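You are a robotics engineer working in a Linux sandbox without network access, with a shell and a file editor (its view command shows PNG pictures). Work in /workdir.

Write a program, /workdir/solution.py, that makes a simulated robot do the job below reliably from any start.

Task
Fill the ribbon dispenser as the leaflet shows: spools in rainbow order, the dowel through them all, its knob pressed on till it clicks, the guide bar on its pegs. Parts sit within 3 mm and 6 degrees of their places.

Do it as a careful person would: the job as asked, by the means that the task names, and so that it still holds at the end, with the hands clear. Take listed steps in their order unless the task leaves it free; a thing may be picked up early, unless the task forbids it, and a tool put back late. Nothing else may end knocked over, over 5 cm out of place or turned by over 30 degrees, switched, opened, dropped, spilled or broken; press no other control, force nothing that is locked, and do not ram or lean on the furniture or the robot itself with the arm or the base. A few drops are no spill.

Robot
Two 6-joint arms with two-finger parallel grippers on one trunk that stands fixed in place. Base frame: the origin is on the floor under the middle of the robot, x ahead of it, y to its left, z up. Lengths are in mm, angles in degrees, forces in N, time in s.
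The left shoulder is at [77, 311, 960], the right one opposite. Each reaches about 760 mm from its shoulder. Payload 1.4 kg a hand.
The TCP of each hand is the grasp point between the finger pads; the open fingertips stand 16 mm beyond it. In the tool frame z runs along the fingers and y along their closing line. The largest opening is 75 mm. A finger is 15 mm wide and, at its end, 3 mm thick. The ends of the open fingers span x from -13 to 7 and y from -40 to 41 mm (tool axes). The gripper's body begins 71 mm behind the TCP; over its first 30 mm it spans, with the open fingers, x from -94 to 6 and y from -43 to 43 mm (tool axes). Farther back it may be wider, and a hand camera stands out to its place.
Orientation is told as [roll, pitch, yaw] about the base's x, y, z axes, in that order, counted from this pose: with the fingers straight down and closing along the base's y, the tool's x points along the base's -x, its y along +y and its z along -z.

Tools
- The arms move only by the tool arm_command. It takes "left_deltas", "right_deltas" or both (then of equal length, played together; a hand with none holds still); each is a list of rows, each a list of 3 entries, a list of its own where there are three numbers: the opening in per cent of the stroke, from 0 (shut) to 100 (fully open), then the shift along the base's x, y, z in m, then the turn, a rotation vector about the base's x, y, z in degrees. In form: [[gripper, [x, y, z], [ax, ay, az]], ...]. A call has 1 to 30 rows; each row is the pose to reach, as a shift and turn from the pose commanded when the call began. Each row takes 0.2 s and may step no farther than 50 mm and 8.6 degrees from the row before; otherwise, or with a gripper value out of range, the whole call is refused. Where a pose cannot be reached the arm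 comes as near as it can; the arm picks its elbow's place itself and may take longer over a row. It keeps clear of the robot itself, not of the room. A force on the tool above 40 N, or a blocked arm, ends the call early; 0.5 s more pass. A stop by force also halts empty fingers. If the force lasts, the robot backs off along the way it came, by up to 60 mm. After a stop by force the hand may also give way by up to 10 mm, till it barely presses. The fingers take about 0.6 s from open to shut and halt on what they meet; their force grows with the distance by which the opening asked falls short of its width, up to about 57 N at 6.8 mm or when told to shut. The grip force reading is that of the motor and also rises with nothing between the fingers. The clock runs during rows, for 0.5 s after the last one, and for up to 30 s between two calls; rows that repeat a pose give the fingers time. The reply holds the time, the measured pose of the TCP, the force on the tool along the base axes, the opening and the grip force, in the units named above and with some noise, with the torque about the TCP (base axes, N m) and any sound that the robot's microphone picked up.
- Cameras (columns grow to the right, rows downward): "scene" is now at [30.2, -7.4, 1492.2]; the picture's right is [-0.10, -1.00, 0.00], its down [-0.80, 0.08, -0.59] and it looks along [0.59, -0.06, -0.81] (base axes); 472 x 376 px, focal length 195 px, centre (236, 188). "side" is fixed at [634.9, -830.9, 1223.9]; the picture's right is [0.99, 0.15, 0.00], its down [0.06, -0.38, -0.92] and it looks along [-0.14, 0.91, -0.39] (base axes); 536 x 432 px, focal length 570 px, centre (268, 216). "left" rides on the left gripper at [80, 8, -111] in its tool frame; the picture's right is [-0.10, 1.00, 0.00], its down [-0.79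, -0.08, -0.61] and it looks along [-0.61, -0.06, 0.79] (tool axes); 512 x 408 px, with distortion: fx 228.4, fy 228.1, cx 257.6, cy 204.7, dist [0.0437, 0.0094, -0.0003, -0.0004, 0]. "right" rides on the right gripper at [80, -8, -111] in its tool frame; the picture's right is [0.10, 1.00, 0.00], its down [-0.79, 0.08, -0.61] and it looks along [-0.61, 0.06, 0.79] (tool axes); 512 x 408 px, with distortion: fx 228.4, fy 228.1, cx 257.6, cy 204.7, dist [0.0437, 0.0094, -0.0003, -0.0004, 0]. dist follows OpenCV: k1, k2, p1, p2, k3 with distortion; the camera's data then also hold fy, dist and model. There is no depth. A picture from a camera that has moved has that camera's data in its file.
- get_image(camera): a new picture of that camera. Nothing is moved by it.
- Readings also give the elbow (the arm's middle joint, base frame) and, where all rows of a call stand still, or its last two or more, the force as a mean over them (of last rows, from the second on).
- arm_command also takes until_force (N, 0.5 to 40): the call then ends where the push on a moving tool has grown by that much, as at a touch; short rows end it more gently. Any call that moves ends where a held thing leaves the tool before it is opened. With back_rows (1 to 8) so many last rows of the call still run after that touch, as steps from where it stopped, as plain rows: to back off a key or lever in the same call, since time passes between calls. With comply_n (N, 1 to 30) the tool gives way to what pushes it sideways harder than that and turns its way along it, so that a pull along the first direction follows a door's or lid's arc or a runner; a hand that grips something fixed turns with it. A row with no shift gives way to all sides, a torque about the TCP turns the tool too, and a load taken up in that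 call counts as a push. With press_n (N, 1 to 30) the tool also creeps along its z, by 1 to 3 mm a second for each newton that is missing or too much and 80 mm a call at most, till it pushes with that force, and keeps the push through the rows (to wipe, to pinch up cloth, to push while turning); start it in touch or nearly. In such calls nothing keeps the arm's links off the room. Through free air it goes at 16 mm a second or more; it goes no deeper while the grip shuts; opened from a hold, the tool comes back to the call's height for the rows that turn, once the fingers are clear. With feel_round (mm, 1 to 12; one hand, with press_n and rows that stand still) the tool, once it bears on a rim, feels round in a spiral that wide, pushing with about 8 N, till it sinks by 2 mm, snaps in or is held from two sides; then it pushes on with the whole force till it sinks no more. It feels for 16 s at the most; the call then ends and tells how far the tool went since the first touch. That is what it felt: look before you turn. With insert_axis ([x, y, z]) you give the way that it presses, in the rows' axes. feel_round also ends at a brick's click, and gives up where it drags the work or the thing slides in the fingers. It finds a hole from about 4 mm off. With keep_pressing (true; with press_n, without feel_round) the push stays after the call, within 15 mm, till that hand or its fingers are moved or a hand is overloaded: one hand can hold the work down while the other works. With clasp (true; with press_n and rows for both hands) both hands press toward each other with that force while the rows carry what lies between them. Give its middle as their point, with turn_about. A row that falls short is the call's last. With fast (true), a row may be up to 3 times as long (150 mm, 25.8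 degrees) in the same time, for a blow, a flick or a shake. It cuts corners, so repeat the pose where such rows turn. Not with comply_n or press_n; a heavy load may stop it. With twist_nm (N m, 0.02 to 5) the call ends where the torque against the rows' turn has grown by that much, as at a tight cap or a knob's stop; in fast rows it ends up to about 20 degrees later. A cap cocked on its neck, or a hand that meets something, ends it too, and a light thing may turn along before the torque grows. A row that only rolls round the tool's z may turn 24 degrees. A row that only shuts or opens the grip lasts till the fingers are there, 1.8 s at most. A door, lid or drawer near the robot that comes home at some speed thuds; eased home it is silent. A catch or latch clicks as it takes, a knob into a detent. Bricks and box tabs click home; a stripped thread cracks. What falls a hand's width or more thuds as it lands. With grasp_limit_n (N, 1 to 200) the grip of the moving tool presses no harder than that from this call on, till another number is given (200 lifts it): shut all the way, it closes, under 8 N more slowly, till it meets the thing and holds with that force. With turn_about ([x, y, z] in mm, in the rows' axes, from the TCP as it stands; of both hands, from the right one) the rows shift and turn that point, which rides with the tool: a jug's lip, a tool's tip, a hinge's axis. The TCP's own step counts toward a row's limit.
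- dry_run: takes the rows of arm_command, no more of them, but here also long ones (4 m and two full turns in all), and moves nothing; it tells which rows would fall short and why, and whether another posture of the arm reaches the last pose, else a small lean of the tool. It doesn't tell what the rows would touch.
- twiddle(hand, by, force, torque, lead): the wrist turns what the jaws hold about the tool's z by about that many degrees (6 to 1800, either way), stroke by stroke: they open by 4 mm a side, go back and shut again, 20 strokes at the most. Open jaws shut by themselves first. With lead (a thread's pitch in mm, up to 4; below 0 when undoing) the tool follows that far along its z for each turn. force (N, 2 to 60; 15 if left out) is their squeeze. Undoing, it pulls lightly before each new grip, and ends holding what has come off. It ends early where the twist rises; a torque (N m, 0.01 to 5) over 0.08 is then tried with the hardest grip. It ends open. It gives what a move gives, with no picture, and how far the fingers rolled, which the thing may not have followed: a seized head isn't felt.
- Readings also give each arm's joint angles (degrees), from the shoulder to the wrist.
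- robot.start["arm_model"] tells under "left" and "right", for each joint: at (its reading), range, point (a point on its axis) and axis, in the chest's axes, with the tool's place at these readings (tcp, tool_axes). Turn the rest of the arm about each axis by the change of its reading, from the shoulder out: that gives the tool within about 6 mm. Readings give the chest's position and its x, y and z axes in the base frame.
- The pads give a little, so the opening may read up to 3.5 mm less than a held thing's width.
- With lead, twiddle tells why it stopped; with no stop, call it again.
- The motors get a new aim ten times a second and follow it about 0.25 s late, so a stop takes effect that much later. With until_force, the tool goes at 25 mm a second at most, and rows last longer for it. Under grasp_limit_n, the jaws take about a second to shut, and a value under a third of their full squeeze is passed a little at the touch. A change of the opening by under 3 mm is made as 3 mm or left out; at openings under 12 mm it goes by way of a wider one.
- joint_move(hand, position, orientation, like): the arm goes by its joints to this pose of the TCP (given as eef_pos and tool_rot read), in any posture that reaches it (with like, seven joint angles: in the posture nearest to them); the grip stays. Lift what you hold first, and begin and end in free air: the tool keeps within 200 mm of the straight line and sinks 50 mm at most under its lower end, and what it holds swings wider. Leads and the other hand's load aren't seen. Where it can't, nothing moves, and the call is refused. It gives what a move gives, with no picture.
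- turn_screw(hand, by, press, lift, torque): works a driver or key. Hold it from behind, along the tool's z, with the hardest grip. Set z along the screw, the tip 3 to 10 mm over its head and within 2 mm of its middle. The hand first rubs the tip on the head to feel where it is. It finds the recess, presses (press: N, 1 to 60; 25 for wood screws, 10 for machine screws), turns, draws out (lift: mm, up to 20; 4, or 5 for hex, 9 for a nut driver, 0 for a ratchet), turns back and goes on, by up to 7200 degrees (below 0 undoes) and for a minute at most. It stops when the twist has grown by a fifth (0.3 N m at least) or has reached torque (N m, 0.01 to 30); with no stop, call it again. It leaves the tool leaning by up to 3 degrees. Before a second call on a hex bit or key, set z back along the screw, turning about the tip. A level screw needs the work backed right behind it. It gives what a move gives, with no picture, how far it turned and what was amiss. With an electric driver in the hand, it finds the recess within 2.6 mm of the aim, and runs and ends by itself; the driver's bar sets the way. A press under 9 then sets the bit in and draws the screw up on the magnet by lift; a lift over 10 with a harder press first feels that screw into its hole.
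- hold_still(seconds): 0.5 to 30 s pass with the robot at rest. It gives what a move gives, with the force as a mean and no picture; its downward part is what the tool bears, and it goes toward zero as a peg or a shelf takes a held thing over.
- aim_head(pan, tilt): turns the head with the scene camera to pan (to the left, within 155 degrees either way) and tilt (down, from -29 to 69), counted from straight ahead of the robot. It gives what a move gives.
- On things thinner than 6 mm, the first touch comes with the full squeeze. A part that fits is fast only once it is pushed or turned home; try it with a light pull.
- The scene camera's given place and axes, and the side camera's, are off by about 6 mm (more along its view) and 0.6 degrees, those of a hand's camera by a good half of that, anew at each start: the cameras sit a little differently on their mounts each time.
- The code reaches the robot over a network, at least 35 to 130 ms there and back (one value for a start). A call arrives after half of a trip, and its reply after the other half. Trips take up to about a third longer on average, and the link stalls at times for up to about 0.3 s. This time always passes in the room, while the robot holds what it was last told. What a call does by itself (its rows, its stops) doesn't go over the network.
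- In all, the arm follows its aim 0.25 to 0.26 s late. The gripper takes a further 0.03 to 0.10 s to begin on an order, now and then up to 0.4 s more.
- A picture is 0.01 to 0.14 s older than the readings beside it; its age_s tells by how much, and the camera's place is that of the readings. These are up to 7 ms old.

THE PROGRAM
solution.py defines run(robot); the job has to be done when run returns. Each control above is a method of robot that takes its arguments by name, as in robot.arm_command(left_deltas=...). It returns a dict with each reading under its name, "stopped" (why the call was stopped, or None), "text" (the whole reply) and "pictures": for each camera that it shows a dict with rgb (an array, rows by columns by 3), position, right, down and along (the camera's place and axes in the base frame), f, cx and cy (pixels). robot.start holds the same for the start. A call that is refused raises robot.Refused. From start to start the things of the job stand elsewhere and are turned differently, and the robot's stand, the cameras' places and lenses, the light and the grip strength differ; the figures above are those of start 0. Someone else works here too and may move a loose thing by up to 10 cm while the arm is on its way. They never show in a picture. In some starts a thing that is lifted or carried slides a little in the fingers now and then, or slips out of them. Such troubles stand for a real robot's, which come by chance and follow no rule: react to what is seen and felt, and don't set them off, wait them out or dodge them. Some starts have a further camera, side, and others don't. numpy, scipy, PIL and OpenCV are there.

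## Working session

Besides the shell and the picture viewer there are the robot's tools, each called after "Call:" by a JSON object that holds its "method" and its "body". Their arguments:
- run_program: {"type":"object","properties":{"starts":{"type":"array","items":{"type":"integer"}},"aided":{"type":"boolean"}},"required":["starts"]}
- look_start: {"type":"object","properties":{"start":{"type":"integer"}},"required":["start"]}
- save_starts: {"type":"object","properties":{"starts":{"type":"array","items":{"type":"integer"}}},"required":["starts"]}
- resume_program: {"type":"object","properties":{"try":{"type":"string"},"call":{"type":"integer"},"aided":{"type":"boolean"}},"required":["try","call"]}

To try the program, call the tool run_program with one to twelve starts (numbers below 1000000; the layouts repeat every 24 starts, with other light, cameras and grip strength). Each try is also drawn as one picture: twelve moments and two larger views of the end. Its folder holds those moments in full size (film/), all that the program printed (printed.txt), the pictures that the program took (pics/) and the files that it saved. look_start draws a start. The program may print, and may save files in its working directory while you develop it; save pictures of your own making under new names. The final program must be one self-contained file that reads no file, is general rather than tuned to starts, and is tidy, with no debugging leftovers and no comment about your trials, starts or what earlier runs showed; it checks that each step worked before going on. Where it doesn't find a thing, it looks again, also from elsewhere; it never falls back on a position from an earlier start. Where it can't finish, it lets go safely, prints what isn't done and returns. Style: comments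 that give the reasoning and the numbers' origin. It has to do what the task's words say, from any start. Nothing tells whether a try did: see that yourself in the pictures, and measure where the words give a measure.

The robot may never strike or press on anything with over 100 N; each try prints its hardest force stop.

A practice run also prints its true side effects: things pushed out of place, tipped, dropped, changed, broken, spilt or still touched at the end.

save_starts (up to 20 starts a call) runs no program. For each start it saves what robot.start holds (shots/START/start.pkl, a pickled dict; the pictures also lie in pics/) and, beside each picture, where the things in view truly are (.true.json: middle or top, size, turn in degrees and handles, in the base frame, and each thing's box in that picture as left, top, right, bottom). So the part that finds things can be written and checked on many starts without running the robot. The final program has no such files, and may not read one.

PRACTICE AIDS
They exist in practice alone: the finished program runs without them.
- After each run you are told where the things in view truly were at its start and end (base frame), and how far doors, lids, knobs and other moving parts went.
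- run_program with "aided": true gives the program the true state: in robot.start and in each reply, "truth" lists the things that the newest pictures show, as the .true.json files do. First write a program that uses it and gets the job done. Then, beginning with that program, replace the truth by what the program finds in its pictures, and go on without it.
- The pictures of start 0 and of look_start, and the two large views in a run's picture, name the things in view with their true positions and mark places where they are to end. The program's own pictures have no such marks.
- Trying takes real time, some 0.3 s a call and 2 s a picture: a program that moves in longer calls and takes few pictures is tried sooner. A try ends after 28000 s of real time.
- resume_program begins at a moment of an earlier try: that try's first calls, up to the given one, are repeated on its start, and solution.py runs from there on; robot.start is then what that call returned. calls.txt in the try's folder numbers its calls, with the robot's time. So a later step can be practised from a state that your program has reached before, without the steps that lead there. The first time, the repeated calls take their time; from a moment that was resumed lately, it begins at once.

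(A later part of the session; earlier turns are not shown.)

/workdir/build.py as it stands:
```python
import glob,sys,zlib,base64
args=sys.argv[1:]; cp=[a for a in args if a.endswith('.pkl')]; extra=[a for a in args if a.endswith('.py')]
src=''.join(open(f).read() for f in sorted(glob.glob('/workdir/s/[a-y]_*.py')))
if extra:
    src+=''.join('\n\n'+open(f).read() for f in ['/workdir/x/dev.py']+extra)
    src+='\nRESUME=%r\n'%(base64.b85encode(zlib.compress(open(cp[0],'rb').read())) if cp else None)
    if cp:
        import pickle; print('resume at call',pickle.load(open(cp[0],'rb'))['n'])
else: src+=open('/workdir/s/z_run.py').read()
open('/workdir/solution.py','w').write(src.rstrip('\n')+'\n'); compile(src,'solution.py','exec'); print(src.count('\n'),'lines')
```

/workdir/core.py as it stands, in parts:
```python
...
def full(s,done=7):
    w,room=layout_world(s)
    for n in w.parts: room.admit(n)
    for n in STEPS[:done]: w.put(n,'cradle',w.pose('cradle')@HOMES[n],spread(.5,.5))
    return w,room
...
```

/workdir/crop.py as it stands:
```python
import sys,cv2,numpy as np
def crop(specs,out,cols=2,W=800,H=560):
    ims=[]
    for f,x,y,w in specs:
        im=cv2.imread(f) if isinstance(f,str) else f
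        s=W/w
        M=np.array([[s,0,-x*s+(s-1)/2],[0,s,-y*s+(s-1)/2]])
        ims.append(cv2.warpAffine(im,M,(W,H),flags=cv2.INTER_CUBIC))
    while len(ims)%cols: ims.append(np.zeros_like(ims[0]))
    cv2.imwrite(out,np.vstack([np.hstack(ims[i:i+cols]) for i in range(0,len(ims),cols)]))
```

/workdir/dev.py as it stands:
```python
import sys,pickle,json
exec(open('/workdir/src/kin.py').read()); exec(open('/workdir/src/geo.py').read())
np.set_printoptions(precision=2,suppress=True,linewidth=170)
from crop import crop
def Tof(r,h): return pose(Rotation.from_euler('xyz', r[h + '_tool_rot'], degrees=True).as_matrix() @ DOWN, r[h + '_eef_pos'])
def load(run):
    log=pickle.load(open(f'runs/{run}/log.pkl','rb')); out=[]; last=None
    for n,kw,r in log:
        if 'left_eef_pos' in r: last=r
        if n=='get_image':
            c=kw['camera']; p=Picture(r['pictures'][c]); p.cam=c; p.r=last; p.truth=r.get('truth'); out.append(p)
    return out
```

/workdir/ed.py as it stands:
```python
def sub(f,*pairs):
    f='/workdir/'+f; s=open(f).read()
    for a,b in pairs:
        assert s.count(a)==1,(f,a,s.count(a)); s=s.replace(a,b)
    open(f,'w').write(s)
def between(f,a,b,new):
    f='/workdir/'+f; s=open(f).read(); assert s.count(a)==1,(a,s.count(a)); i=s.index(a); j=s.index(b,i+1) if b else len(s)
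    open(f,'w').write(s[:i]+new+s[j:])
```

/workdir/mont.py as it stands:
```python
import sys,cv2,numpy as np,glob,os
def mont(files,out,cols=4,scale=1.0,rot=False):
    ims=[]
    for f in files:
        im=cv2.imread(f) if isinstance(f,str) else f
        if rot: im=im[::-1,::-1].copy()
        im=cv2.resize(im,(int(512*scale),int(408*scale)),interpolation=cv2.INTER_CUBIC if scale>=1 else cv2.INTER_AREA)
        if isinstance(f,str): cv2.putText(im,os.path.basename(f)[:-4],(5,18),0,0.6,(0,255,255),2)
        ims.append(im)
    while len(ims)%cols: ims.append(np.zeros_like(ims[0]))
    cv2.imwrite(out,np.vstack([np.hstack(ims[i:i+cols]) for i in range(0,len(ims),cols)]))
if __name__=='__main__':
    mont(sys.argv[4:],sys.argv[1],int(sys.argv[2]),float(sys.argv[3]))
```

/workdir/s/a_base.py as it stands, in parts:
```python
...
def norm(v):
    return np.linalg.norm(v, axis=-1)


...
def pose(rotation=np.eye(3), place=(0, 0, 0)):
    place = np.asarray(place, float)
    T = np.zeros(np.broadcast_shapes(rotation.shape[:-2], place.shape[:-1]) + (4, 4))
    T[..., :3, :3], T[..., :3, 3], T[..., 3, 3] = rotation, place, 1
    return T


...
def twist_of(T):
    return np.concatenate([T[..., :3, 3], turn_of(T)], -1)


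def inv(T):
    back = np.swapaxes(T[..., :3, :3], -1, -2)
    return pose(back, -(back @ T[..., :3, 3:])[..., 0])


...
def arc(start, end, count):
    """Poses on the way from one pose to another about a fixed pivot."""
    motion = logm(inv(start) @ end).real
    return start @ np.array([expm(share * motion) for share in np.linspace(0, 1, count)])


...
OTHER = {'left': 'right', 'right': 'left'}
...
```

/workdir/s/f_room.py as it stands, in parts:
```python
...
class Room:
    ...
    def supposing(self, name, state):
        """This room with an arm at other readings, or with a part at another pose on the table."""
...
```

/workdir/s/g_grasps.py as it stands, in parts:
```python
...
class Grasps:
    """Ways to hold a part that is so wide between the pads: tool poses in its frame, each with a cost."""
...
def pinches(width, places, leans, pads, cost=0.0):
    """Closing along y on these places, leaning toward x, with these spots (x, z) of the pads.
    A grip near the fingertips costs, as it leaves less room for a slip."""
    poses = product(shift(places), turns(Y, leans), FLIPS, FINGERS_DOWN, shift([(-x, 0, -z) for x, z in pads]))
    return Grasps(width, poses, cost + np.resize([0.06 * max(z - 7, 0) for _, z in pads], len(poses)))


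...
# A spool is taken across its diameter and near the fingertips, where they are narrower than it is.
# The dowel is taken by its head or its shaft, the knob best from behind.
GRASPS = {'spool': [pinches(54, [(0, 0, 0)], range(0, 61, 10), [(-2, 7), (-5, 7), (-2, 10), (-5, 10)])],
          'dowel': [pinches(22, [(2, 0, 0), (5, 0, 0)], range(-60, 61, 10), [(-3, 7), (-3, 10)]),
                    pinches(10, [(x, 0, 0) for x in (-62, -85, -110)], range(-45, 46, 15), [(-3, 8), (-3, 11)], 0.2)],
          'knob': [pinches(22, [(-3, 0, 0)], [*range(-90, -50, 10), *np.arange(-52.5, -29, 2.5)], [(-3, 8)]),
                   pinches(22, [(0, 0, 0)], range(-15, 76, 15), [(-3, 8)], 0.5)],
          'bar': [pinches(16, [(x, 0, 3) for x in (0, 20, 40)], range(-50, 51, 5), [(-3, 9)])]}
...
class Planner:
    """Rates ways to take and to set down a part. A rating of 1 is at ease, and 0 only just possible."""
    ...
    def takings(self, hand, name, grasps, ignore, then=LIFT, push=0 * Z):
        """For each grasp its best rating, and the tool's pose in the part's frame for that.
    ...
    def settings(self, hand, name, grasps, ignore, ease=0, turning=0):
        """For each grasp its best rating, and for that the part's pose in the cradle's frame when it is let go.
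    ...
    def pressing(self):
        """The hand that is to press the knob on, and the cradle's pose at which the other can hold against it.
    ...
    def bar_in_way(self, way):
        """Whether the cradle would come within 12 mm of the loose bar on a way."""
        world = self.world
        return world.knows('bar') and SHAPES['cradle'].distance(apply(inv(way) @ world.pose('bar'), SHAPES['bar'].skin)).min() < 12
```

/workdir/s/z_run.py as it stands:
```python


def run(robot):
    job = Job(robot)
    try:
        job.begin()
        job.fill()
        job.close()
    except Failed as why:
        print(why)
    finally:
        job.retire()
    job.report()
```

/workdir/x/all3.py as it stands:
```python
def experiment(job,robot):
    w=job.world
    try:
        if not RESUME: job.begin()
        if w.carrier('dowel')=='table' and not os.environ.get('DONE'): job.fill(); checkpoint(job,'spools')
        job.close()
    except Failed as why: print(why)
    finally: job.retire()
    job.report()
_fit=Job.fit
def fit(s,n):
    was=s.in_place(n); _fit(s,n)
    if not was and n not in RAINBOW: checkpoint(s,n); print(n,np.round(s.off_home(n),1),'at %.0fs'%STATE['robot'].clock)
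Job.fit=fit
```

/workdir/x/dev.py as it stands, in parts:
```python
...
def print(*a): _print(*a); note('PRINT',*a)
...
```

```bash
cd /workdir; export OMP_NUM_THREADS=1; cat > /tmp/q.py <<'E'
from core import *
import sys
g=GRASPS['knob'][0]
for s in range(24):
    out=[]
    for nn in (28,18,16):
        GRASPS['knob'][0]=Grasps(22,g.poses[:nn],g.costs[:nn])
        w,room=full(s); P=Planner(room); t=time.time()
        try: hand,place=P.pressing()
        except Failed: out.append('FAIL'); continue
        PP=Planner(room.supposing('cradle',place)); se=PP.settings(hand,'knob',g,[OTHER[hand],'bar'])[0]; ta=PP.takings(hand,'knob',g,[OTHER[hand]])[0]
        d=twist_of(inv(w.pose('cradle'))@place)
        out.append('%s %3.0fmm %3.0f° bar%d both %5.2f (%.0fs)'%(hand[0],norm(d[:3]),d[5],P.bar_in_way(arc(w.pose('cradle'),place,8)),np.minimum(se,ta).max(),time.time()-t))
    print(s,' | '.join(out),flush=True)
E
timeout 570 python3 - < /tmp/q.py
```

```text
0 l   0mm   0° bar1 both  0.38 (2s) | l   0mm   0° bar1 both  0.38 (2s) | l   0mm   0° bar1 both  0.38 (2s)
1 l   0mm   0° bar0 both  0.41 (2s) | l   0mm   0° bar0 both  0.41 (2s) | l   0mm   0° bar0 both  0.41 (2s)
2 l   5mm -25° bar1 both  0.45 (8s) | l   5mm -25° bar1 both  0.45 (8s) | l   5mm -25° bar1 both  0.45 (7s)
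3 l   0mm   0° bar1 both  0.42 (2s) | l   0mm   0° bar1 both  0.42 (2s) | l   0mm   0° bar1 both  0.42 (2s)
4 l   5mm -25° bar1 both  0.40 (15s) | l   5mm -25° bar1 both  0.40 (13s) | l   5mm -25° bar1 both  0.40 (14s)
5 l   0mm   0° bar0 both  0.35 (2s) | l   0mm   0° bar0 both  0.35 (2s) | l   0mm   0° bar0 both  0.35 (2s)
6 l   8mm -45° bar0 both  0.40 (10s) | l   8mm -45° bar0 both  0.40 (9s) | l   8mm -45° bar0 both  0.40 (9s)
7 l   0mm   0° bar0 both  0.46 (3s) | l   0mm   0° bar0 both  0.46 (3s) | l   0mm   0° bar0 both  0.46 (3s)
8 l   0mm   0° bar1 both  0.42 (2s) | l   0mm   0° bar1 both  0.42 (2s) | l   0mm   0° bar1 both  0.42 (2s)
9 l   0mm   0° bar0 both  0.34 (2s) | l   0mm   0° bar0 both  0.34 (2s) | l   0mm   0° bar0 both  0.34 (2s)
10 l   0mm   0° bar0 both  0.37 (2s) | l   0mm   0° bar0 both  0.37 (2s) | l   0mm   0° bar0 both  0.37 (2s)
11 l   0mm   0° bar0 both  0.44 (2s) | l   0mm   0° bar0 both  0.44 (2s) | l   0mm   0° bar0 both  0.44 (2s)
12 l   0mm   0° bar0 both  0.44 (2s) | l   0mm   0° bar0 both  0.44 (2s) | l   0mm   0° bar0 both  0.44 (2s)
13 l   0mm   0° bar1 both  0.44 (2s) | l   0mm   0° bar1 both  0.44 (2s) | l   0mm   0° bar1 both  0.44 (2s)
14 l   0mm   0° bar0 both  0.31 (2s) | l   0mm   0° bar0 both  0.31 (2s) | l   0mm   0° bar0 both  0.31 (2s)
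15 l   0mm   0° bar0 both  -inf (2s) | l   0mm   0° bar0 both  -inf (2s) | l   0mm   0° bar0 both  -inf (2s)
16 l  61mm -35° bar1 both  0.40 (17s) | l  61mm -35° bar1 both  0.40 (15s) | l  61mm -35° bar1 both  0.40 (14s)
17 l  61mm -35° bar1 both  0.41 (12s) | l  61mm -35° bar1 both  0.41 (11s) | l  61mm -35° bar1 both  0.41 (14s)
18 l 120mm -35° bar1 both  -inf (21s) | l  87mm -25° bar1 both  0.40 (22s) | l 104mm -15° bar1 both  0.44 (22s)
19 l   0mm   0° bar0 both  0.42 (3s) | l   0mm   0° bar0 both  0.42 (3s) | l   0mm   0° bar0 both  0.42 (3s)
20 l   0mm   0° bar0 both  0.41 (3s) | l   0mm   0° bar0 both  0.41 (3s) | l   0mm   0° bar0 both  0.41 (2s)
21 l   0mm   0° bar1 both  0.41 (3s) | l   0mm   0° bar1 both  0.41 (3s) | l   0mm   0° bar1 both  0.41 (3s)
22 l   0mm   0° bar0 both  0.44 (3s) | l   0mm   0° bar0 both  0.44 (3s) | l   0mm   0° bar0 both  0.44 (3s)
23 l   5mm -25° bar1 both  -inf (10s) | l  26mm -15° bar1 both  0.41 (12s) | l  26mm -15° bar1 both  0.41 (12s)
```

```bash
cd /workdir; export OMP_NUM_THREADS=1; python3 - <<'E'
from ed import *
sub('s/g_grasps.py',("""          'knob': [pinches(22, [(-3, 0, 0)], [*range(-90, -50, 10), *np.arange(-52.5, -29, 2.5)], [(-3, 8)]),
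""","""          'knob': [pinches(22, [(-3, 0, 0)], [-90, -80, -70, -60, -52.5, -50, -47.5, -45], [(-3, 8)]),
                   pinches(22, [(-3, 0, 0)], [-42.5, -40, -35, -30], [(-3, 8)], 0.05),
"""),("# The dowel is taken by its head or its shaft, the knob best from behind.","# The dowel is taken by its head or its shaft. The knob is best taken from behind; the first of its\n# grasps are those that the table leaves room for while it stands upright."))
E
(T=280 python3 fake.py 18,17,23,20,12 x/all3.py > /tmp/fa.txt 2>&1 &) ; T=280 python3 fake.py 6,9,5,19,21,22 x/all3.py > /tmp/fb.txt 2>&1; sleep 20; cat /tmp/fa.txt /tmp/fb.txt | cut -c1-200
```

```text
--- layout 18
dowel [1.1 0. ] at 352s
knob [0. 0.] at 500s
bar [2. 0.] at 594s
The dispenser is filled.
sim 606s real 77s calls 278 wall 88
--- layout 17
dowel [1.1 0. ] at 334s
knob [0. 0.] at 484s
bar [2. 0.] at 577s
The dispenser is filled.
sim 588s real 70s calls 274 wall 94
--- layout 23
dowel [1.1 0. ] at 354s
knob [0. 0.] at 500s
bar [2. 0.] at 568s
The dispenser is filled.
sim 582s real 70s calls 266 wall 112
--- layout 20
dowel [1.1 0. ] at 336s
knob [0. 0.] at 432s
bar [2. 0.] at 490s
The dispenser is filled.
sim 497s real 53s calls 221 wall 72
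--- layout 12
dowel [1.1 0. ] at 338s
knob [0. 0.] at 426s
bar [2. 0.] at 491s
The dispenser is filled.
sim 501s real 53s calls 222 wall 79
--- layout 6
dowel [1.1 0. ] at 374s
knob [0. 0.] at 493s
bar [2. 0.] at 584s
The dispenser is filled.
sim 594s real 64s calls 271 wall 128
--- layout 9
dowel [1.1 0. ] at 366s
knob [0. 0.] at 455s
bar [2. 0.] at 510s
The dispenser is filled.
sim 518s real 51s calls 233 wall 95
--- layout 5
dowel [1.1 0. ] at 313s
knob [0. 0.] at 396s
bar [2. 0.] at 455s
The dispenser is filled.
sim 462s real 51s calls 211 wall 13
--- layout 19
dowel [1.1 0. ] at 350s
knob [0. 0.] at 442s
bar [2. 0.] at 512s
The dispenser is filled.
sim 526s real 56s calls 235 wall -57
--- layout 21
dowel [1.1 0. ] at 364s
knob [0. 0.] at 449s
bar [2. 0.] at 509s
The dispenser is filled.
sim 516s real 54s calls 236 wall 75
--- layout 22
dowel: the right hand has no free way
dowel [1.1 0. ] at 378s
knob [0. 0.] at 468s
bar [2. 0.] at 531s
The dispenser is filled.
sim 543s real 59s calls 243 wall 78
```

```bash
cd /workdir; cp -r s old/s_018; python3 build.py x/all3.py; grep -B8 "no free way" /tmp/fake22.txt | cut -c1-170
```

```text
2462 lines
```

Call:
{"method": "run_program", "body": {"starts": [8,18,46,39,30,25], "aided": true}}

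```text
start 8: the program ran to its end; ended at 827 s after 349 calls; force stops 0; side effects: none; picture: runs/018_start8/film.png
truly, at the start (base frame, mm): dispenser cradle middle [569.0, 48.0, 773.0], turned -86.0 degrees; red satin spool middle [529.0, -179.0, 774.0], turned 173.0 degrees; orange satin spool middle [431.0, 263.0, 774.0], turned -140.0 degrees; yellow satin spool middle [500.0, 180.0, 774.0], turned 40.0 degrees; green satin spool middle [536.0, -125.0, 774.0], turned -7.0 degrees; blue satin spool middle [465.0, 221.0, 774.0], turned -140.0 degrees; purple satin spool middle [522.0, -232.0, 774.0], turned -7.0 degrees; spool dowel middle [745.0, -130.0, 759.0], turned -44.0 degrees; guide bar middle [470.0, 65.0, 750.0], turned -58.0 degrees; end knob middle [374.0, 178.0, 750.0], turned -99.0 degrees; spool holder middle [465.0, 221.0, 749.0], turned -50.0 degrees; grooved post middle [577.0, -548.0, 814.0], turned -79.0 degrees; grooved post middle [629.0, -538.0, 814.0], turned -79.0 degrees; spool holder middle [529.0, -179.0, 749.0], turned -97.0 degrees; grooved post middle [680.0, -528.0, 814.0], turned -79.0 degrees; post stand middle [654.0, -533.0, 751.0], turned 11.0 degrees
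truly, at the end (base frame, mm): dispenser cradle middle [570.0, 55.0, 773.0], turned -86.0 degrees; red satin spool middle [577.0, 126.0, 777.0], turned 4.0 degrees; orange satin spool middle [579.0, 99.0, 777.0], turned 4.0 degrees; yellow satin spool middle [581.0, 70.0, 777.0], turned 4.0 degrees; green satin spool middle [582.0, 41.0, 777.0], turned 3.0 degrees; blue satin spool middle [583.0, 15.0, 777.0], turned 4.0 degrees; purple satin spool middle [586.0, -14.0, 777.0], turned 3.0 degrees; spool dowel middle [581.0, 51.0, 776.0], turned 3.0 degrees; guide bar middle [535.0, 52.0, 758.0], turned -87.0 degrees; end knob middle [575.0, 158.0, 776.0], turned 3.0 degrees; spool holder middle [460.0, 229.0, 749.0], turned -48.0 degrees; spool holder middle [531.0, -178.0, 749.0], turned -97.0 degrees
yellow: the yellow was not seen where it was expected
green: the green was not seen where it was expected
dowel: the dowel is stuck 35 mm short
dowel: the dowel is stuck 36 mm short
dowel [0.9 0. ] at 598s
knob [0. 0.] at 695s
bar [0.3 0.2] at 816s
The dispenser is filled.
real 1506s, 117 looks, 349 calls

start 18: the program ran to its end; ended at 689 s after 305 calls; force stops 0; side effects: none; picture: runs/018_start18/film.png
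truly, at the start (base frame, mm): dispenser cradle middle [427.0, 458.0, 773.0], turned -26.0 degrees; red satin spool middle [617.0, 260.0, 774.0], turned -135.0 degrees; orange satin spool middle [109.0, 551.0, 774.0], turned -90.0 degrees; yellow satin spool middle [217.0, 551.0, 774.0], turned 90.0 degrees; green satin spool middle [580.0, 299.0, 774.0], turned 44.0 degrees; blue satin spool middle [163.0, 551.0, 774.0], turned -90.0 degrees; purple satin spool middle [655.0, 222.0, 774.0], turned 44.0 degrees; spool dowel middle [669.0, 424.0, 759.0], turned -7.0 degrees; guide bar middle [261.0, 438.0, 750.0], turned -7.0 degrees; end knob middle [327.0, 576.0, 750.0], turned -27.0 degrees; spool holder middle [163.0, 551.0, 749.0], turned 0.0 degrees; spool holder middle [617.0, 260.0, 749.0], turned -46.0 degrees
truly, at the end (base frame, mm): dispenser cradle middle [408.0, 462.0, 773.0], turned -26.0 degrees; red satin spool middle [348.0, 502.0, 777.0], turned -116.0 degrees; orange satin spool middle [374.0, 490.0, 777.0], turned 64.0 degrees; yellow satin spool middle [399.0, 478.0, 777.0], turned -116.0 degrees; green satin spool middle [424.0, 465.0, 777.0], turned -116.0 degrees; blue satin spool middle [450.0, 454.0, 777.0], turned -116.0 degrees; purple satin spool middle [475.0, 442.0, 777.0], turned 64.0 degrees; spool dowel middle [417.0, 470.0, 776.0], turned 64.0 degrees; guide bar middle [393.0, 429.0, 758.0], turned -26.0 degrees; end knob middle [320.0, 516.0, 776.0], turned -115.0 degrees; spool holder middle [168.0, 549.0, 749.0], turned 0.0 degrees
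dowel [1. 0.] at 426s
knob [0. 0.] at 591s
bar [0.5 1.6] at 680s
The dispenser is filled.
real 1212s, 110 looks, 305 calls

start 46: the program ran to its end; ended at 402 s after 173 calls; force stops 0; side effects: none; picture: runs/018_start46/film.png
truly, at the start (base frame, mm): dispenser cradle middle [486.0, 124.0, 773.0], turned -94.0 degrees; red satin spool middle [528.0, -164.0, 774.0], turned -173.0 degrees; orange satin spool middle [375.0, 438.0, 774.0], turned -179.0 degrees; yellow satin spool middle [377.0, 330.0, 774.0], turned 1.0 degrees; green satin spool middle [522.0, -110.0, 774.0], turned 6.0 degrees; blue satin spool middle [376.0, 384.0, 774.0], turned -179.0 degrees; purple satin spool middle [534.0, -217.0, 774.0], turned 6.0 degrees; spool dowel middle [652.0, -29.0, 759.0], turned -25.0 degrees; guide bar middle [395.0, 136.0, 750.0], turned -81.0 degrees; end knob middle [578.0, 453.0, 750.0], turned 139.0 degrees; grooved post middle [507.0, -477.0, 814.0], turned -79.0 degrees; grooved post middle [558.0, -467.0, 814.0], turned -79.0 degrees; spool holder middle [376.0, 384.0, 749.0], turned -89.0 degrees; grooved post middle [609.0, -457.0, 814.0], turned -79.0 degrees; post stand middle [583.0, -462.0, 751.0], turned 11.0 degrees; crown frame middle [568.0, -603.0, 749.0], turned -74.0 degrees
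truly, at the end (base frame, mm): dispenser cradle middle [485.0, 126.0, 773.0], turned -95.0 degrees; red satin spool middle [502.0, 194.0, 777.0], turned -5.0 degrees; orange satin spool middle [500.0, 167.0, 777.0], turned -5.0 degrees; yellow satin spool middle [497.0, 139.0, 777.0], turned 175.0 degrees; green satin spool middle [495.0, 111.0, 777.0], turned 175.0 degrees; blue satin spool middle [493.0, 83.0, 777.0], turned 175.0 degrees; purple satin spool middle [490.0, 55.0, 777.0], turned -5.0 degrees; spool dowel middle [490.0, 54.0, 777.0], turned -10.0 degrees; guide bar middle [395.0, 136.0, 750.0], turned -81.0 degrees; end knob middle [578.0, 453.0, 750.0], turned 139.0 degrees; spool holder middle [375.0, 384.0, 749.0], turned -89.0 degrees; grooved post middle [507.0, -477.0, 814.0], turned -79.0 degrees; grooved post middle [558.0, -467.0, 814.0], turned -79.0 degrees; spool holder middle [525.0, -164.0, 749.0], turned -83.0 degrees
dowel: the right hand was stopped (row 3 (row 3: the arm would meet the other arm; short by 3.0 mm and 0.0 degrees))
dowel: the right hand was stopped (row 2 (row 2: the arm would meet the other arm; short by 5.0 mm and 0.0 degrees))
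dowel: the right hand was stopped (row 2 (row 2: the arm would meet the other arm; short by 5.0 mm and 0.0 degrees))
dowel: the right hand was stopped (row 2 (row 2: the arm would meet the other arm; short by 4.0 mm and 0.0 degrees))
dowel: the right hand was stopped (row 2 (row 2: the arm would meet the other arm; short by 5.0 mm and 0.0 degrees))
dowel: the right hand was stopped (row 2 (row 2: the arm would meet the other arm; short by 5.0 mm and 0.0 degrees))
dowel: the right hand was stopped (row 2 (row 2: the arm would meet the other arm; short by 5.0 mm and 0.0 degrees))
dowel: the right hand was stopped (row 2 (row 2: the arm would meet the other arm; short by 4.0 mm and 0.0 degrees))
dowel: given up
Not done: dowel, knob, bar
real 661s, 53 looks, 173 calls

start 39: the program ran to its end; ended at 576 s after 257 calls; force stops 0; side effects: none; picture: runs/018_start39/film.png
truly, at the start (base frame, mm): dispenser cradle middle [526.0, 137.0, 773.0], turned -53.0 degrees; red satin spool middle [531.0, -162.0, 774.0], turned -177.0 degrees; orange satin spool middle [393.0, 372.0, 774.0], turned -133.0 degrees; yellow satin spool middle [472.0, 298.0, 774.0], turned 47.0 degrees; green satin spool middle [528.0, -108.0, 774.0], turned 3.0 degrees; blue satin spool middle [432.0, 335.0, 774.0], turned -133.0 degrees; purple satin spool middle [534.0, -216.0, 774.0], turned 3.0 degrees; spool dowel middle [732.0, -115.0, 759.0], turned -34.0 degrees; guide bar middle [496.0, 53.0, 750.0], turned -43.0 degrees; end knob middle [495.0, 412.0, 750.0], turned 65.0 degrees; grooved post middle [542.0, -513.0, 814.0], turned -79.0 degrees; spool holder middle [432.0, 335.0, 749.0], turned -43.0 degrees; grooved post middle [593.0, -503.0, 814.0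], turned -79.0 degrees; grooved post middle [644.0, -493.0, 814.0], turned -79.0 degrees; post stand middle [619.0, -498.0, 751.0], turned 11.0 degrees; spool holder middle [531.0, -162.0, 749.0], turned -87.0 degrees
truly, at the end (base frame, mm): dispenser cradle middle [524.0, 147.0, 773.0], turned -53.0 degrees; red satin spool middle [490.0, 210.0, 777.0], turned 37.0 degrees; orange satin spool middle [507.0, 187.0, 777.0], turned 37.0 degrees; yellow satin spool middle [524.0, 165.0, 777.0], turned -143.0 degrees; green satin spool middle [540.0, 143.0, 777.0], turned -143.0 degrees; blue satin spool middle [558.0, 120.0, 777.0], turned -143.0 degrees; purple satin spool middle [574.0, 98.0, 777.0], turned 37.0 degrees; spool dowel middle [535.0, 150.0, 776.0], turned 37.0 degrees; guide bar middle [496.0, 126.0, 758.0], turned -53.0 degrees; end knob middle [471.0, 235.0, 776.0], turned -143.0 degrees; spool holder middle [434.0, 334.0, 749.0], turned -44.0 degrees; grooved post middle [542.0, -513.0, 814.0], turned -79.0 degrees; spool holder middle [529.0, -162.0, 749.0], turned -87.0 degrees; grooved post middle [593.0, -503.0, 814.0], turned -79.0 degrees
green: the green was not seen where it was expected
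dowel [0.8 0. ] at 419s
knob [0. 0.] at 510s
bar [0.9 1. ] at 568s
The dispenser is filled.
real 1030s, 87 looks, 257 calls

start 30: the program ran to its end; ended at 717 s after 318 calls; force stops 0; side effects: none; picture: runs/018_start30/film.png
truly, at the start (base frame, mm): dispenser cradle middle [425.0, 357.0, 773.0], turned -24.0 degrees; red satin spool middle [615.0, 180.0, 774.0], turned -93.0 degrees; orange satin spool middle [213.0, 517.0, 774.0], turned -161.0 degrees; yellow satin spool middle [249.0, 415.0, 774.0], turned 19.0 degrees; green satin spool middle [561.0, 184.0, 774.0], turned 86.0 degrees; blue satin spool middle [231.0, 466.0, 774.0], turned -161.0 degrees; purple satin spool middle [669.0, 177.0, 774.0], turned 86.0 degrees; spool dowel middle [668.0, 318.0, 759.0], turned -7.0 degrees; guide bar middle [369.0, 230.0, 750.0], turned -15.0 degrees; end knob middle [290.0, 579.0, 750.0], turned 21.0 degrees; spool holder middle [231.0, 466.0, 749.0], turned -71.0 degrees; spool holder middle [615.0, 180.0, 749.0], turned -4.0 degrees; ribbon dispenser leaflet middle [595.0, 615.0, 873.0], turned -35.0 degrees
truly, at the end (base frame, mm): dispenser cradle middle [423.0, 385.0, 773.0], turned -23.0 degrees; red satin spool middle [363.0, 423.0, 777.0], turned 67.0 degrees; orange satin spool middle [388.0, 412.0, 777.0], turned 67.0 degrees; yellow satin spool middle [415.0, 400.0, 777.0], turned 67.0 degrees; green satin spool middle [440.0, 390.0, 777.0], turned 67.0 degrees; blue satin spool middle [467.0, 379.0, 777.0], turned 67.0 degrees; purple satin spool middle [492.0, 368.0, 777.0], turned 67.0 degrees; spool dowel middle [431.0, 393.0, 776.0], turned -113.0 degrees; guide bar middle [409.0, 353.0, 758.0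], turned -23.0 degrees; end knob middle [333.0, 435.0, 776.0], turned 67.0 degrees; spool holder middle [229.0, 465.0, 749.0], turned -71.0 degrees
dowel [1.1 0. ] at 430s
knob [0. 0.] at 562s
bar [1.2 0.6] at 705s
The dispenser is filled.
real 1240s, 114 looks, 318 calls

start 25: the program ran to its end; ended at 319 s after 144 calls; force stops 1, the hardest at 40 N; side effects: none; picture: runs/018_start25/film.png
truly, at the start (base frame, mm): dispenser cradle middle [498.0, 187.0, 773.0], turned -86.0 degrees; red satin spool middle [491.0, -77.0, 774.0], turned -157.0 degrees; orange satin spool middle [443.0, 445.0, 774.0], turned 177.0 degrees; yellow satin spool middle [436.0, 337.0, 774.0], turned -3.0 degrees; green satin spool middle [470.0, -27.0, 774.0], turned 23.0 degrees; blue satin spool middle [440.0, 391.0, 774.0], turned 176.0 degrees; purple satin spool middle [512.0, -126.0, 774.0], turned 23.0 degrees; spool dowel middle [675.0, 4.0, 759.0], turned -47.0 degrees; guide bar middle [424.0, 123.0, 750.0], turned -85.0 degrees; end knob middle [597.0, 491.0, 750.0], turned -51.0 degrees; grooved post middle [542.0, -442.0, 814.0], turned -79.0 degrees; grooved post middle [593.0, -432.0, 814.0], turned -79.0 degrees; spool holder middle [440.0, 391.0, 749.0], turned -93.0 degrees; grooved post middle [644.0, -422.0, 814.0], turned -79.0 degrees; post stand middle [619.0, -427.0, 751.0], turned 11.0 degrees; crown frame middle [603.0, -567.0, 749.0], turned -74.0 degrees
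truly, at the end (base frame, mm): dispenser cradle middle [498.0, 188.0, 773.0], turned -86.0 degrees; red satin spool middle [504.0, 259.0, 777.0], turned -176.0 degrees; orange satin spool middle [506.0, 231.0, 777.0], turned 4.0 degrees; yellow satin spool middle [508.0, 203.0, 777.0], turned 4.0 degrees; green satin spool middle [510.0, 174.0, 777.0], turned 4.0 degrees; blue satin spool middle [512.0, 148.0, 777.0], turned 4.0 degrees; purple satin spool middle [514.0, 119.0, 777.0], turned 176.0 degrees; spool dowel middle [785.0, 38.0, 748.0], turned 65.0 degrees; guide bar middle [424.0, 123.0, 750.0], turned -85.0 degrees; end knob middle [597.0, 491.0, 750.0], turned -51.0 degrees; spool holder middle [437.0, 391.0, 749.0], turned -94.0 degrees; grooved post middle [542.0, -442.0, 814.0], turned -79.0 degrees; grooved post middle [593.0, -432.0, 814.0], turned -79.0 degrees
dowel: the right hand was stopped (stopped in row 13 (right hand): the force on the tool passed its limit at 40 N (the readings are from after the stop); the commanded pose is now the measured one)
dowel: a move was refused: row 1 steps farther than a row can; nothing moved
dowel: the dowel lies otherwise than planned
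dowel: no grasp for the dowel
dowel: no grasp for the dowel
dowel: no grasp for the dowel
dowel: no grasp for the dowel
dowel: no grasp for the dowel
dowel: given up
Not done: dowel, knob, bar
real 552s, 48 looks, 143 calls
```

```bash
cd /workdir; cat lg.sh; grep -n "" runs/018_start25/log.txt | tail -60 | cut -c1-260
```

```text
#!/bin/bash
# lg.sh RUN from to [width] : the log's lines of those calls
awk -v a=$2 -v b=$3 '$1+0>=a && $1+0<=b && $2 ~ /s$/' runs/$1/log.txt | grep -v "hardest press of base, trunk or arm so far: [0-9]* N'\]$" | sed -E 's/ +/ /g; s/ \([0-9.]+s\)//; s/\[ /[/g' | cut -c1-${4:-170}
180:131   293s close_on right dowel 22
181:131   293s approach right dowel
182:132   298s PRINT dowel: a move was refused: row 1 steps farther than a row can; nothing moved
183:132   298s search ['cradle']
184:132   298s search ['dowel']
185:132   298s fetch dowel
186:132   298s search ['dowel']
187:132   298s park left
188:132   298s close_on right dowel 22
189:132   298s approach right dowel
190:134   303s look#43 r ('dowel',) dow 0.99/94 (1.9s)
191:134   303s PRINT dowel: the dowel lies otherwise than planned
192:134   303s search ['cradle']
193:134   303s search ['dowel']
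194:134   303s fetch dowel
195:134   303s search ['dowel']
196:134   303s PRINT dowel: no grasp for the dowel
197:134   303s search ['cradle']
198:134   303s inspect dowel
199:134   303s viewpoint l worth 0.77 moves 150 eye [-233.3  -113.46  215.45]
200:134   303s viewpoint r worth 1.63 moves 15 eye [  94.03 -166.83  141.11]
201:136   307s look#44 r ('dowel',) dow 0.93/104 (0.3s)
202:136   307s search ['dowel']
203:136   307s fetch dowel
204:136   307s search ['dowel']
205:136   307s PRINT dowel: no grasp for the dowel
206:136   307s search ['cradle']
207:136   307s inspect dowel
208:136   307s viewpoint l worth 0.75 moves 146 eye [-211.47 -138.56  286.47]
209:136   307s viewpoint r worth 1.69 moves 8 eye [  91.23 -149.69  162.25]
210:138   310s look#45 r ('dowel',) dow 0.92/143 (0.3s)
211:138   310s search ['dowel']
212:138   310s fetch dowel
213:138   310s search ['dowel']
214:138   310s PRINT dowel: no grasp for the dowel
215:138   310s search ['cradle']
216:138   310s inspect dowel
217:138   310s viewpoint l worth 0.69 moves 150 eye [-185.43 -231.79  211.97]
218:138   310s viewpoint r worth 1.74 moves 5 eye [  78.34 -137.75  163.52]
219:140   312s look#46 r ('dowel',) dow 0.94/130 (0.4s)
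220:140   312s search ['dowel']
221:140   312s fetch dowel
222:140   312s search ['dowel']
223:140   312s PRINT dowel: no grasp for the dowel
224:140   312s search ['cradle']
225:140   312s inspect dowel
226:140   312s viewpoint l worth 0.65 moves 144 eye [-165.85 -264.79  274.26]
227:140   312s viewpoint r worth 1.77 moves 0 eye [  79.31 -137.13  165.2 ]
228:141   312s look#47 r ('dowel',) dow 0.95/131 (0.5s)
229:141   312s search ['dowel']
230:141   312s fetch dowel
231:141   312s search ['dowel']
232:141   312s PRINT dowel: no grasp for the dowel
233:141   312s PRINT dowel: given up
234:141   312s park left
235:141   312s park right
236:143   319s park left
237:143   319s park right
238:143   319s PRINT Not done: dowel, knob, bar
239:143   319s CHECKPOINT end
```

```bash
cd /workdir; awk '$2+0>290' runs/018_start46/log.txt | head -60 | cut -c1-260
```

```text
126   298s look#38 r ('dowel',) dow 0.84/107 (0.5s)
127   301s slide r err [-0.4  2.1  0.6] 0.4° F [ 2.2 -0.1  0.8]
128   301s look#39 r ('dowel',) dow 0.84/98 (0.2s)
129   304s slide r err [-0.7  1.1  1. ] 0.3° F [-0.9  0.3  0.3]
130   305s set_grip r 0 -> 20.7
131   307s seat_for dowel held [-4.2 -0.   7.1] axis [0.98 0.   0.17] seat [102.  11.  37.]
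132   307s look#40 r ('dowel',) dow 1.00/68 (0.3s)
134   312s look#41 r ('dowel',) dow 0.75/64 (0.4s)
134   312s viewpoint l worth 0.72 moves 101 eye [-157.28  -79.98  120.11]
136   317s look#42 l ('cradle', 'dowel') cra 0.70/30, ora 0.90/63, gre 0.62/80 !16, blu 0.74/50, pur 0.76/38, dow 0.59/95 !15 (2.1s)
136   317s watch dowel out 229.8 org [-2.5 30. ] tip [-1.7 25.3] sd [0.84 0.62 0.94] cradle [486.5 140.5] TRUE [230.1  -3.7  31.8]
137   321s slide r err [-0.8 -0.4 -0.8] 0.3° F [-0.5 -0.2  0.2]
138   321s look#43 r ('dowel',) dow 0.84/67 (0.3s)
138   321s viewpoint l worth 0.92 moves 110 eye [  27.69 -269.54  193.76]
140   325s look#44 l ('cradle', 'dowel') cra 0.90/150, red 0.93/28, ora 0.64/33, yel 0.75/28, blu 0.59/56, pur 0.97/38, dow 0.69/90 !22, kno 1.00/13 (1.5s)
140   325s watch dowel out 206.7 org [ 0.2 -0.7] tip [-0.2  1. ] sd [0.44 0.71 0.65] cradle [486.5 140.3] TRUE [207.   -3.3   2.8]
141   325s look#45 r ('dowel',) dow 0.84/64 (0.2s)
141   325s viewpoint l worth 0.77 moves 0 eye [  27.57 -271.29  195.46]
142   325s look#46 l ('cradle', 'dowel') cra 0.91/150, red 0.90/30, ora 0.70/30, yel 0.65/31, blu 0.58/53, pur 1.00/36, dow 0.70/90, kno 1.00/13 (1.6s)
142   325s watch dowel out 207.0 org [ 0.2 -0.9] tip [-0.   1.4] sd [0.35 0.68 0.6 ] cradle [486.6 140.3] TRUE [207.   -3.3   2.8]
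143   325s look#47 r ('dowel',) dow 0.80/64 (0.3s)
143   325s viewpoint l worth 0.85 moves 185 eye [-152.19   70.91  135.11]
146   338s look#48 l ('cradle', 'dowel') cra 0.89/102, yel 0.75/36, gre 0.75/81, blu 0.77/65, pur 0.78/49, bar 0.79/91, dow 0.81/48 !42 (1.7s)
146   338s watch dowel out 206.1 org [-0.1  1.3] tip [-3.2  8.8] sd [2.58 0.51 1.04] cradle [486.3 140.2] TRUE [207.   -3.3   2.8]
147   341s slide r err [-1.2  1.1 -0.7] 0.2° F [-1.4 -0.5 -0.3]
148   344s shake r dq [ 0.02  0.04  0.12 -0.16 -0.04 -0.09] [-0.2  0.1 -0.7]
149   347s slide r err [-0.  -0.4 -0.6] 0.3° F [-0.5 -1.3 -0.1]
149   347s viewpoint l worth 0.99 moves 17 eye [-194.56   31.88  148.15]
151   349s look#49 l ('cradle', 'dowel') cra 0.92/135, ora 0.79/28, yel 0.73/49, gre 0.93/41, blu 0.95/38, pur 0.94/33, bar 0.87/142, dow 0.62/16 (1.1s)
151   349s watch dowel out 189.5 org [ 0.4 -0.4] tip [ 0.4 -0.4] sd [2.31 0.67 0.92] cradle [486.3 139.8] TRUE [190.8  -1.4  -1.2]
153   362s work_in r dowel at [177.6  -0.5  -0.9] TRUE [178.5   3.   -1.2]
153   362s viewpoint l worth 1.46 moves 0 eye [-192.26   30.2   147.38]
154   362s look#50 l ('cradle', 'dowel') cra 0.92/140, ora 0.82/28, yel 0.83/53, gre 0.95/42, blu 0.92/37, pur 0.97/33, bar 0.89/142, dow 0.55/20 (1.1s)
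154   362s watch dowel out 177.5 org [ 3.4 -1.8] tip [ 3.4 -1.8] sd [2.27 0.63 1.  ] cradle [485.3 140.2] TRUE [178.5   3.   -1.2]
155   367s slide r err [-1.  -0.3 -0.5] 0.2° F [-0.7 -1.  -0.5]
155   367s viewpoint l worth 0.71 moves 108 eye [ -23.88 -212.57  260.8 ]
157   373s look#51 l ('cradle', 'dowel') cra 0.94/180 !22, red 0.82/45, ora 0.78/59, yel 0.62/52, gre 0.86/36, blu 0.88/16, pur 0.95/38, bar 1.00/187, dow 0.78/36 (1.6s)
157   373s watch dowel out 126.2 org [-0.1 -0.9] tip [-0.1 -0.9] sd [2.21 0.77 0.78] cradle [485.2 140.3] TRUE [127.5   0.5  -1.2]
158   378s slide r err [-0.3 -0.1 -0.2] 0.2° F [-1.3 -0.9  0.8]
158   378s viewpoint l worth 0.23 moves 0 eye [ -16.47 -214.45  263.43]
159   378s look#52 l ('cradle', 'dowel') cra 0.93/149, red 0.83/52, ora 0.81/64, yel 0.70/46, gre 0.94/33, blu 0.79/14, pur 1.00/14, bar 1.00/187 MISS dowel (1.1s)
159   378s watch dowel out 75.2 org [ 0.2 -0.3] tip [ 0.2 -0.3] sd [2.19 0.8  0.93] cradle [485.4 140.5] TRUE [76.3  1.  -0.2]
160   381s   REPLY ['right hand out of reach, approached as far as the arm can: row 3 (row 3: the arm would meet the other arm; short by 3.0 mm and 0.0 degrees)']
160   381s PRINT dowel: the right hand was stopped (row 3 (row 3: the arm would meet the other arm; short by 3.0 mm and 0.0 degrees))
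160   381s search ['cradle']
160   381s search ['dowel']
161   382s   REPLY ['right hand out of reach, approached as far as the arm can: row 2 (row 2: the arm would meet the other arm; short by 5.0 mm and 0.0 degrees)']
161   382s PRINT dowel: the right hand was stopped (row 2 (row 2: the arm would meet the other arm; short by 5.0 mm and 0.0 degrees))
161   382s search ['cradle']
161   382s search ['dowel']
162   383s   REPLY ['right hand out of reach, approached as far as the arm can: row 2 (row 2: the arm would meet the other arm; short by 5.0 mm and 0.0 degrees)']
162   383s PRINT dowel: the right hand was stopped (row 2 (row 2: the arm would meet the other arm; short by 5.0 mm and 0.0 degrees))
162   383s search ['cradle']
162   383s search ['dowel']
163   384s   REPLY ['right hand out of reach, approached as far as the arm can: row 2 (row 2: the arm would meet the other arm; short by 4.0 mm and 0.0 degrees)']
163   384s PRINT dowel: the right hand was stopped (row 2 (row 2: the arm would meet the other arm; short by 4.0 mm and 0.0 degrees))
163   384s search ['cradle']
163   384s search ['dowel']
164   385s   REPLY ['right hand out of reach, approached as far as the arm can: row 2 (row 2: the arm would meet the other arm; short by 5.0 mm and 0.0 degrees)']
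164   385s PRINT dowel: the right hand was stopped (row 2 (row 2: the arm would meet the other arm; short by 5.0 mm and 0.0 degrees))
```

```bash
cd /workdir; ./lg.sh 018_start25 108 134 240
```

```text
108 246s seat_for purple held [-3.9 0. 6.2] axis [0.87 -0. -0.5 ] seat [70. 11. 37.]
108 246s approach left cradle
110 250s look#35 l ('cradle',) cra 0.74/106, yel 0.80/30, gre 0.81/62, blu 0.80/46, pur 0.54/146, bar 0.63/156, dow 0.83/71
110 250s seat_for purple held [-4.3 0.1 5.9] axis [0.87 0. -0.5 ] seat [70. 11. 41.]
111 253s slide l err [-0.4 -0.3 -0.5] 0.3° F [-2.4 0.6 0.3]
112 253s look#36 l ('cradle', 'purple') cra 0.74/89 !16, yel 0.69/59, gre 0.69/39, blu 0.69/48, pur 0.53/104, dow 0.78/65
113 255s slide l err [-0.4 0.9 -0.9] 0.4° F [-0.9 -0.6 0. ]
114 257s slide l err [0.2 -0. -0.2] 0.4° F [0.8 1.9 0.3]
114 257s let_go left 59.2
115 258s set_grip l 59.2 -> 59.2
117 261s look#37 l ('purple',) cra 0.84/131, ora 0.61/31, yel 0.86/56, gre 0.70/37, blu 0.67/33, pur 0.62/21, bar 0.52/184, dow 0.79/56
117 261s inspect green
117 261s viewpoint l worth 1.75 moves 25 eye [-68.52 -11.37 206.88]
117 261s viewpoint r worth 0.95 moves 155 eye [55.2 -152.08 211.21]
119 265s look#38 l ('green',) cra 0.85/124, yel 0.97/30, gre 0.78/81, blu 0.75/51, pur 0.93/46, bar 0.80/186, dow 0.85/128
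119 265s inspect orange
119 265s viewpoint l worth 1.80 moves 12 eye [-73.63 -35.83 207.22]
119 265s viewpoint r worth 0.87 moves 139 eye [113.82 -177.37 278.98]
121 268s look#39 l ('orange',) cra 0.90/111, red 0.86/37, ora 0.85/87, yel 0.75/63, gre 0.64/47, blu 0.78/36, pur 0.96/28, bar 0.66/174, dow 0.84/113
121 268s CHECKPOINT spools
121 268s search ['cradle']
121 268s search ['dowel']
121 268s fetch dowel
121 268s search ['dowel']
121 268s park left
123 278s close_on right dowel 22
123 278s approach right dowel
123 278s inspect dowel right
123 278s viewpoint r worth 1.70 moves 145 eye [37.88 -58.9 209.14]
126 284s look#40 r ('dowel',) dow 0.87/107
128 287s look#41 r ('dowel',) dow 0.92/99
129 289s slide r err [0.3 0.4 0.7] 0.3° F [-1.6 0.5 0.3]
130 289s look#42 r ('dowel',) dow 0.93/85
131 293s REPLY ['stopped in row 13 (right hand): the force on the tool passed its limit at 40 N (the readings are from after the stop); the commanded pose is now the measured one']
131 293s PRINT dowel: the right hand was stopped (stopped in row 13 (right hand): the force on the tool passed its limit at 40 N (the readings are from after the stop); the commanded pose is now the measured one)
131 293s search ['cradle']
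131 293s search ['dowel']
131 293s fetch dowel
131 293s search ['dowel']
131 293s park left
131 293s close_on right dowel 22
131 293s approach right dowel
132 298s PRINT dowel: a move was refused: row 1 steps farther than a row can; nothing moved
132 298s search ['cradle']
132 298s search ['dowel']
132 298s fetch dowel
132 298s search ['dowel']
132 298s park left
132 298s close_on right dowel 22
132 298s approach right dowel
134 303s look#43 r ('dowel',) dow 0.99/94
134 303s PRINT dowel: the dowel lies otherwise than planned
134 303s search ['cradle']
134 303s search ['dowel']
134 303s fetch dowel
134 303s search ['dowel']
134 303s PRINT dowel: no grasp for the dowel
134 303s search ['cradle']
134 303s inspect dowel
134 303s viewpoint l worth 0.77 moves 150 eye [-233.3 -113.46 215.45]
134 303s viewpoint r worth 1.63 moves 15 eye [94.03 -166.83 141.11]
```

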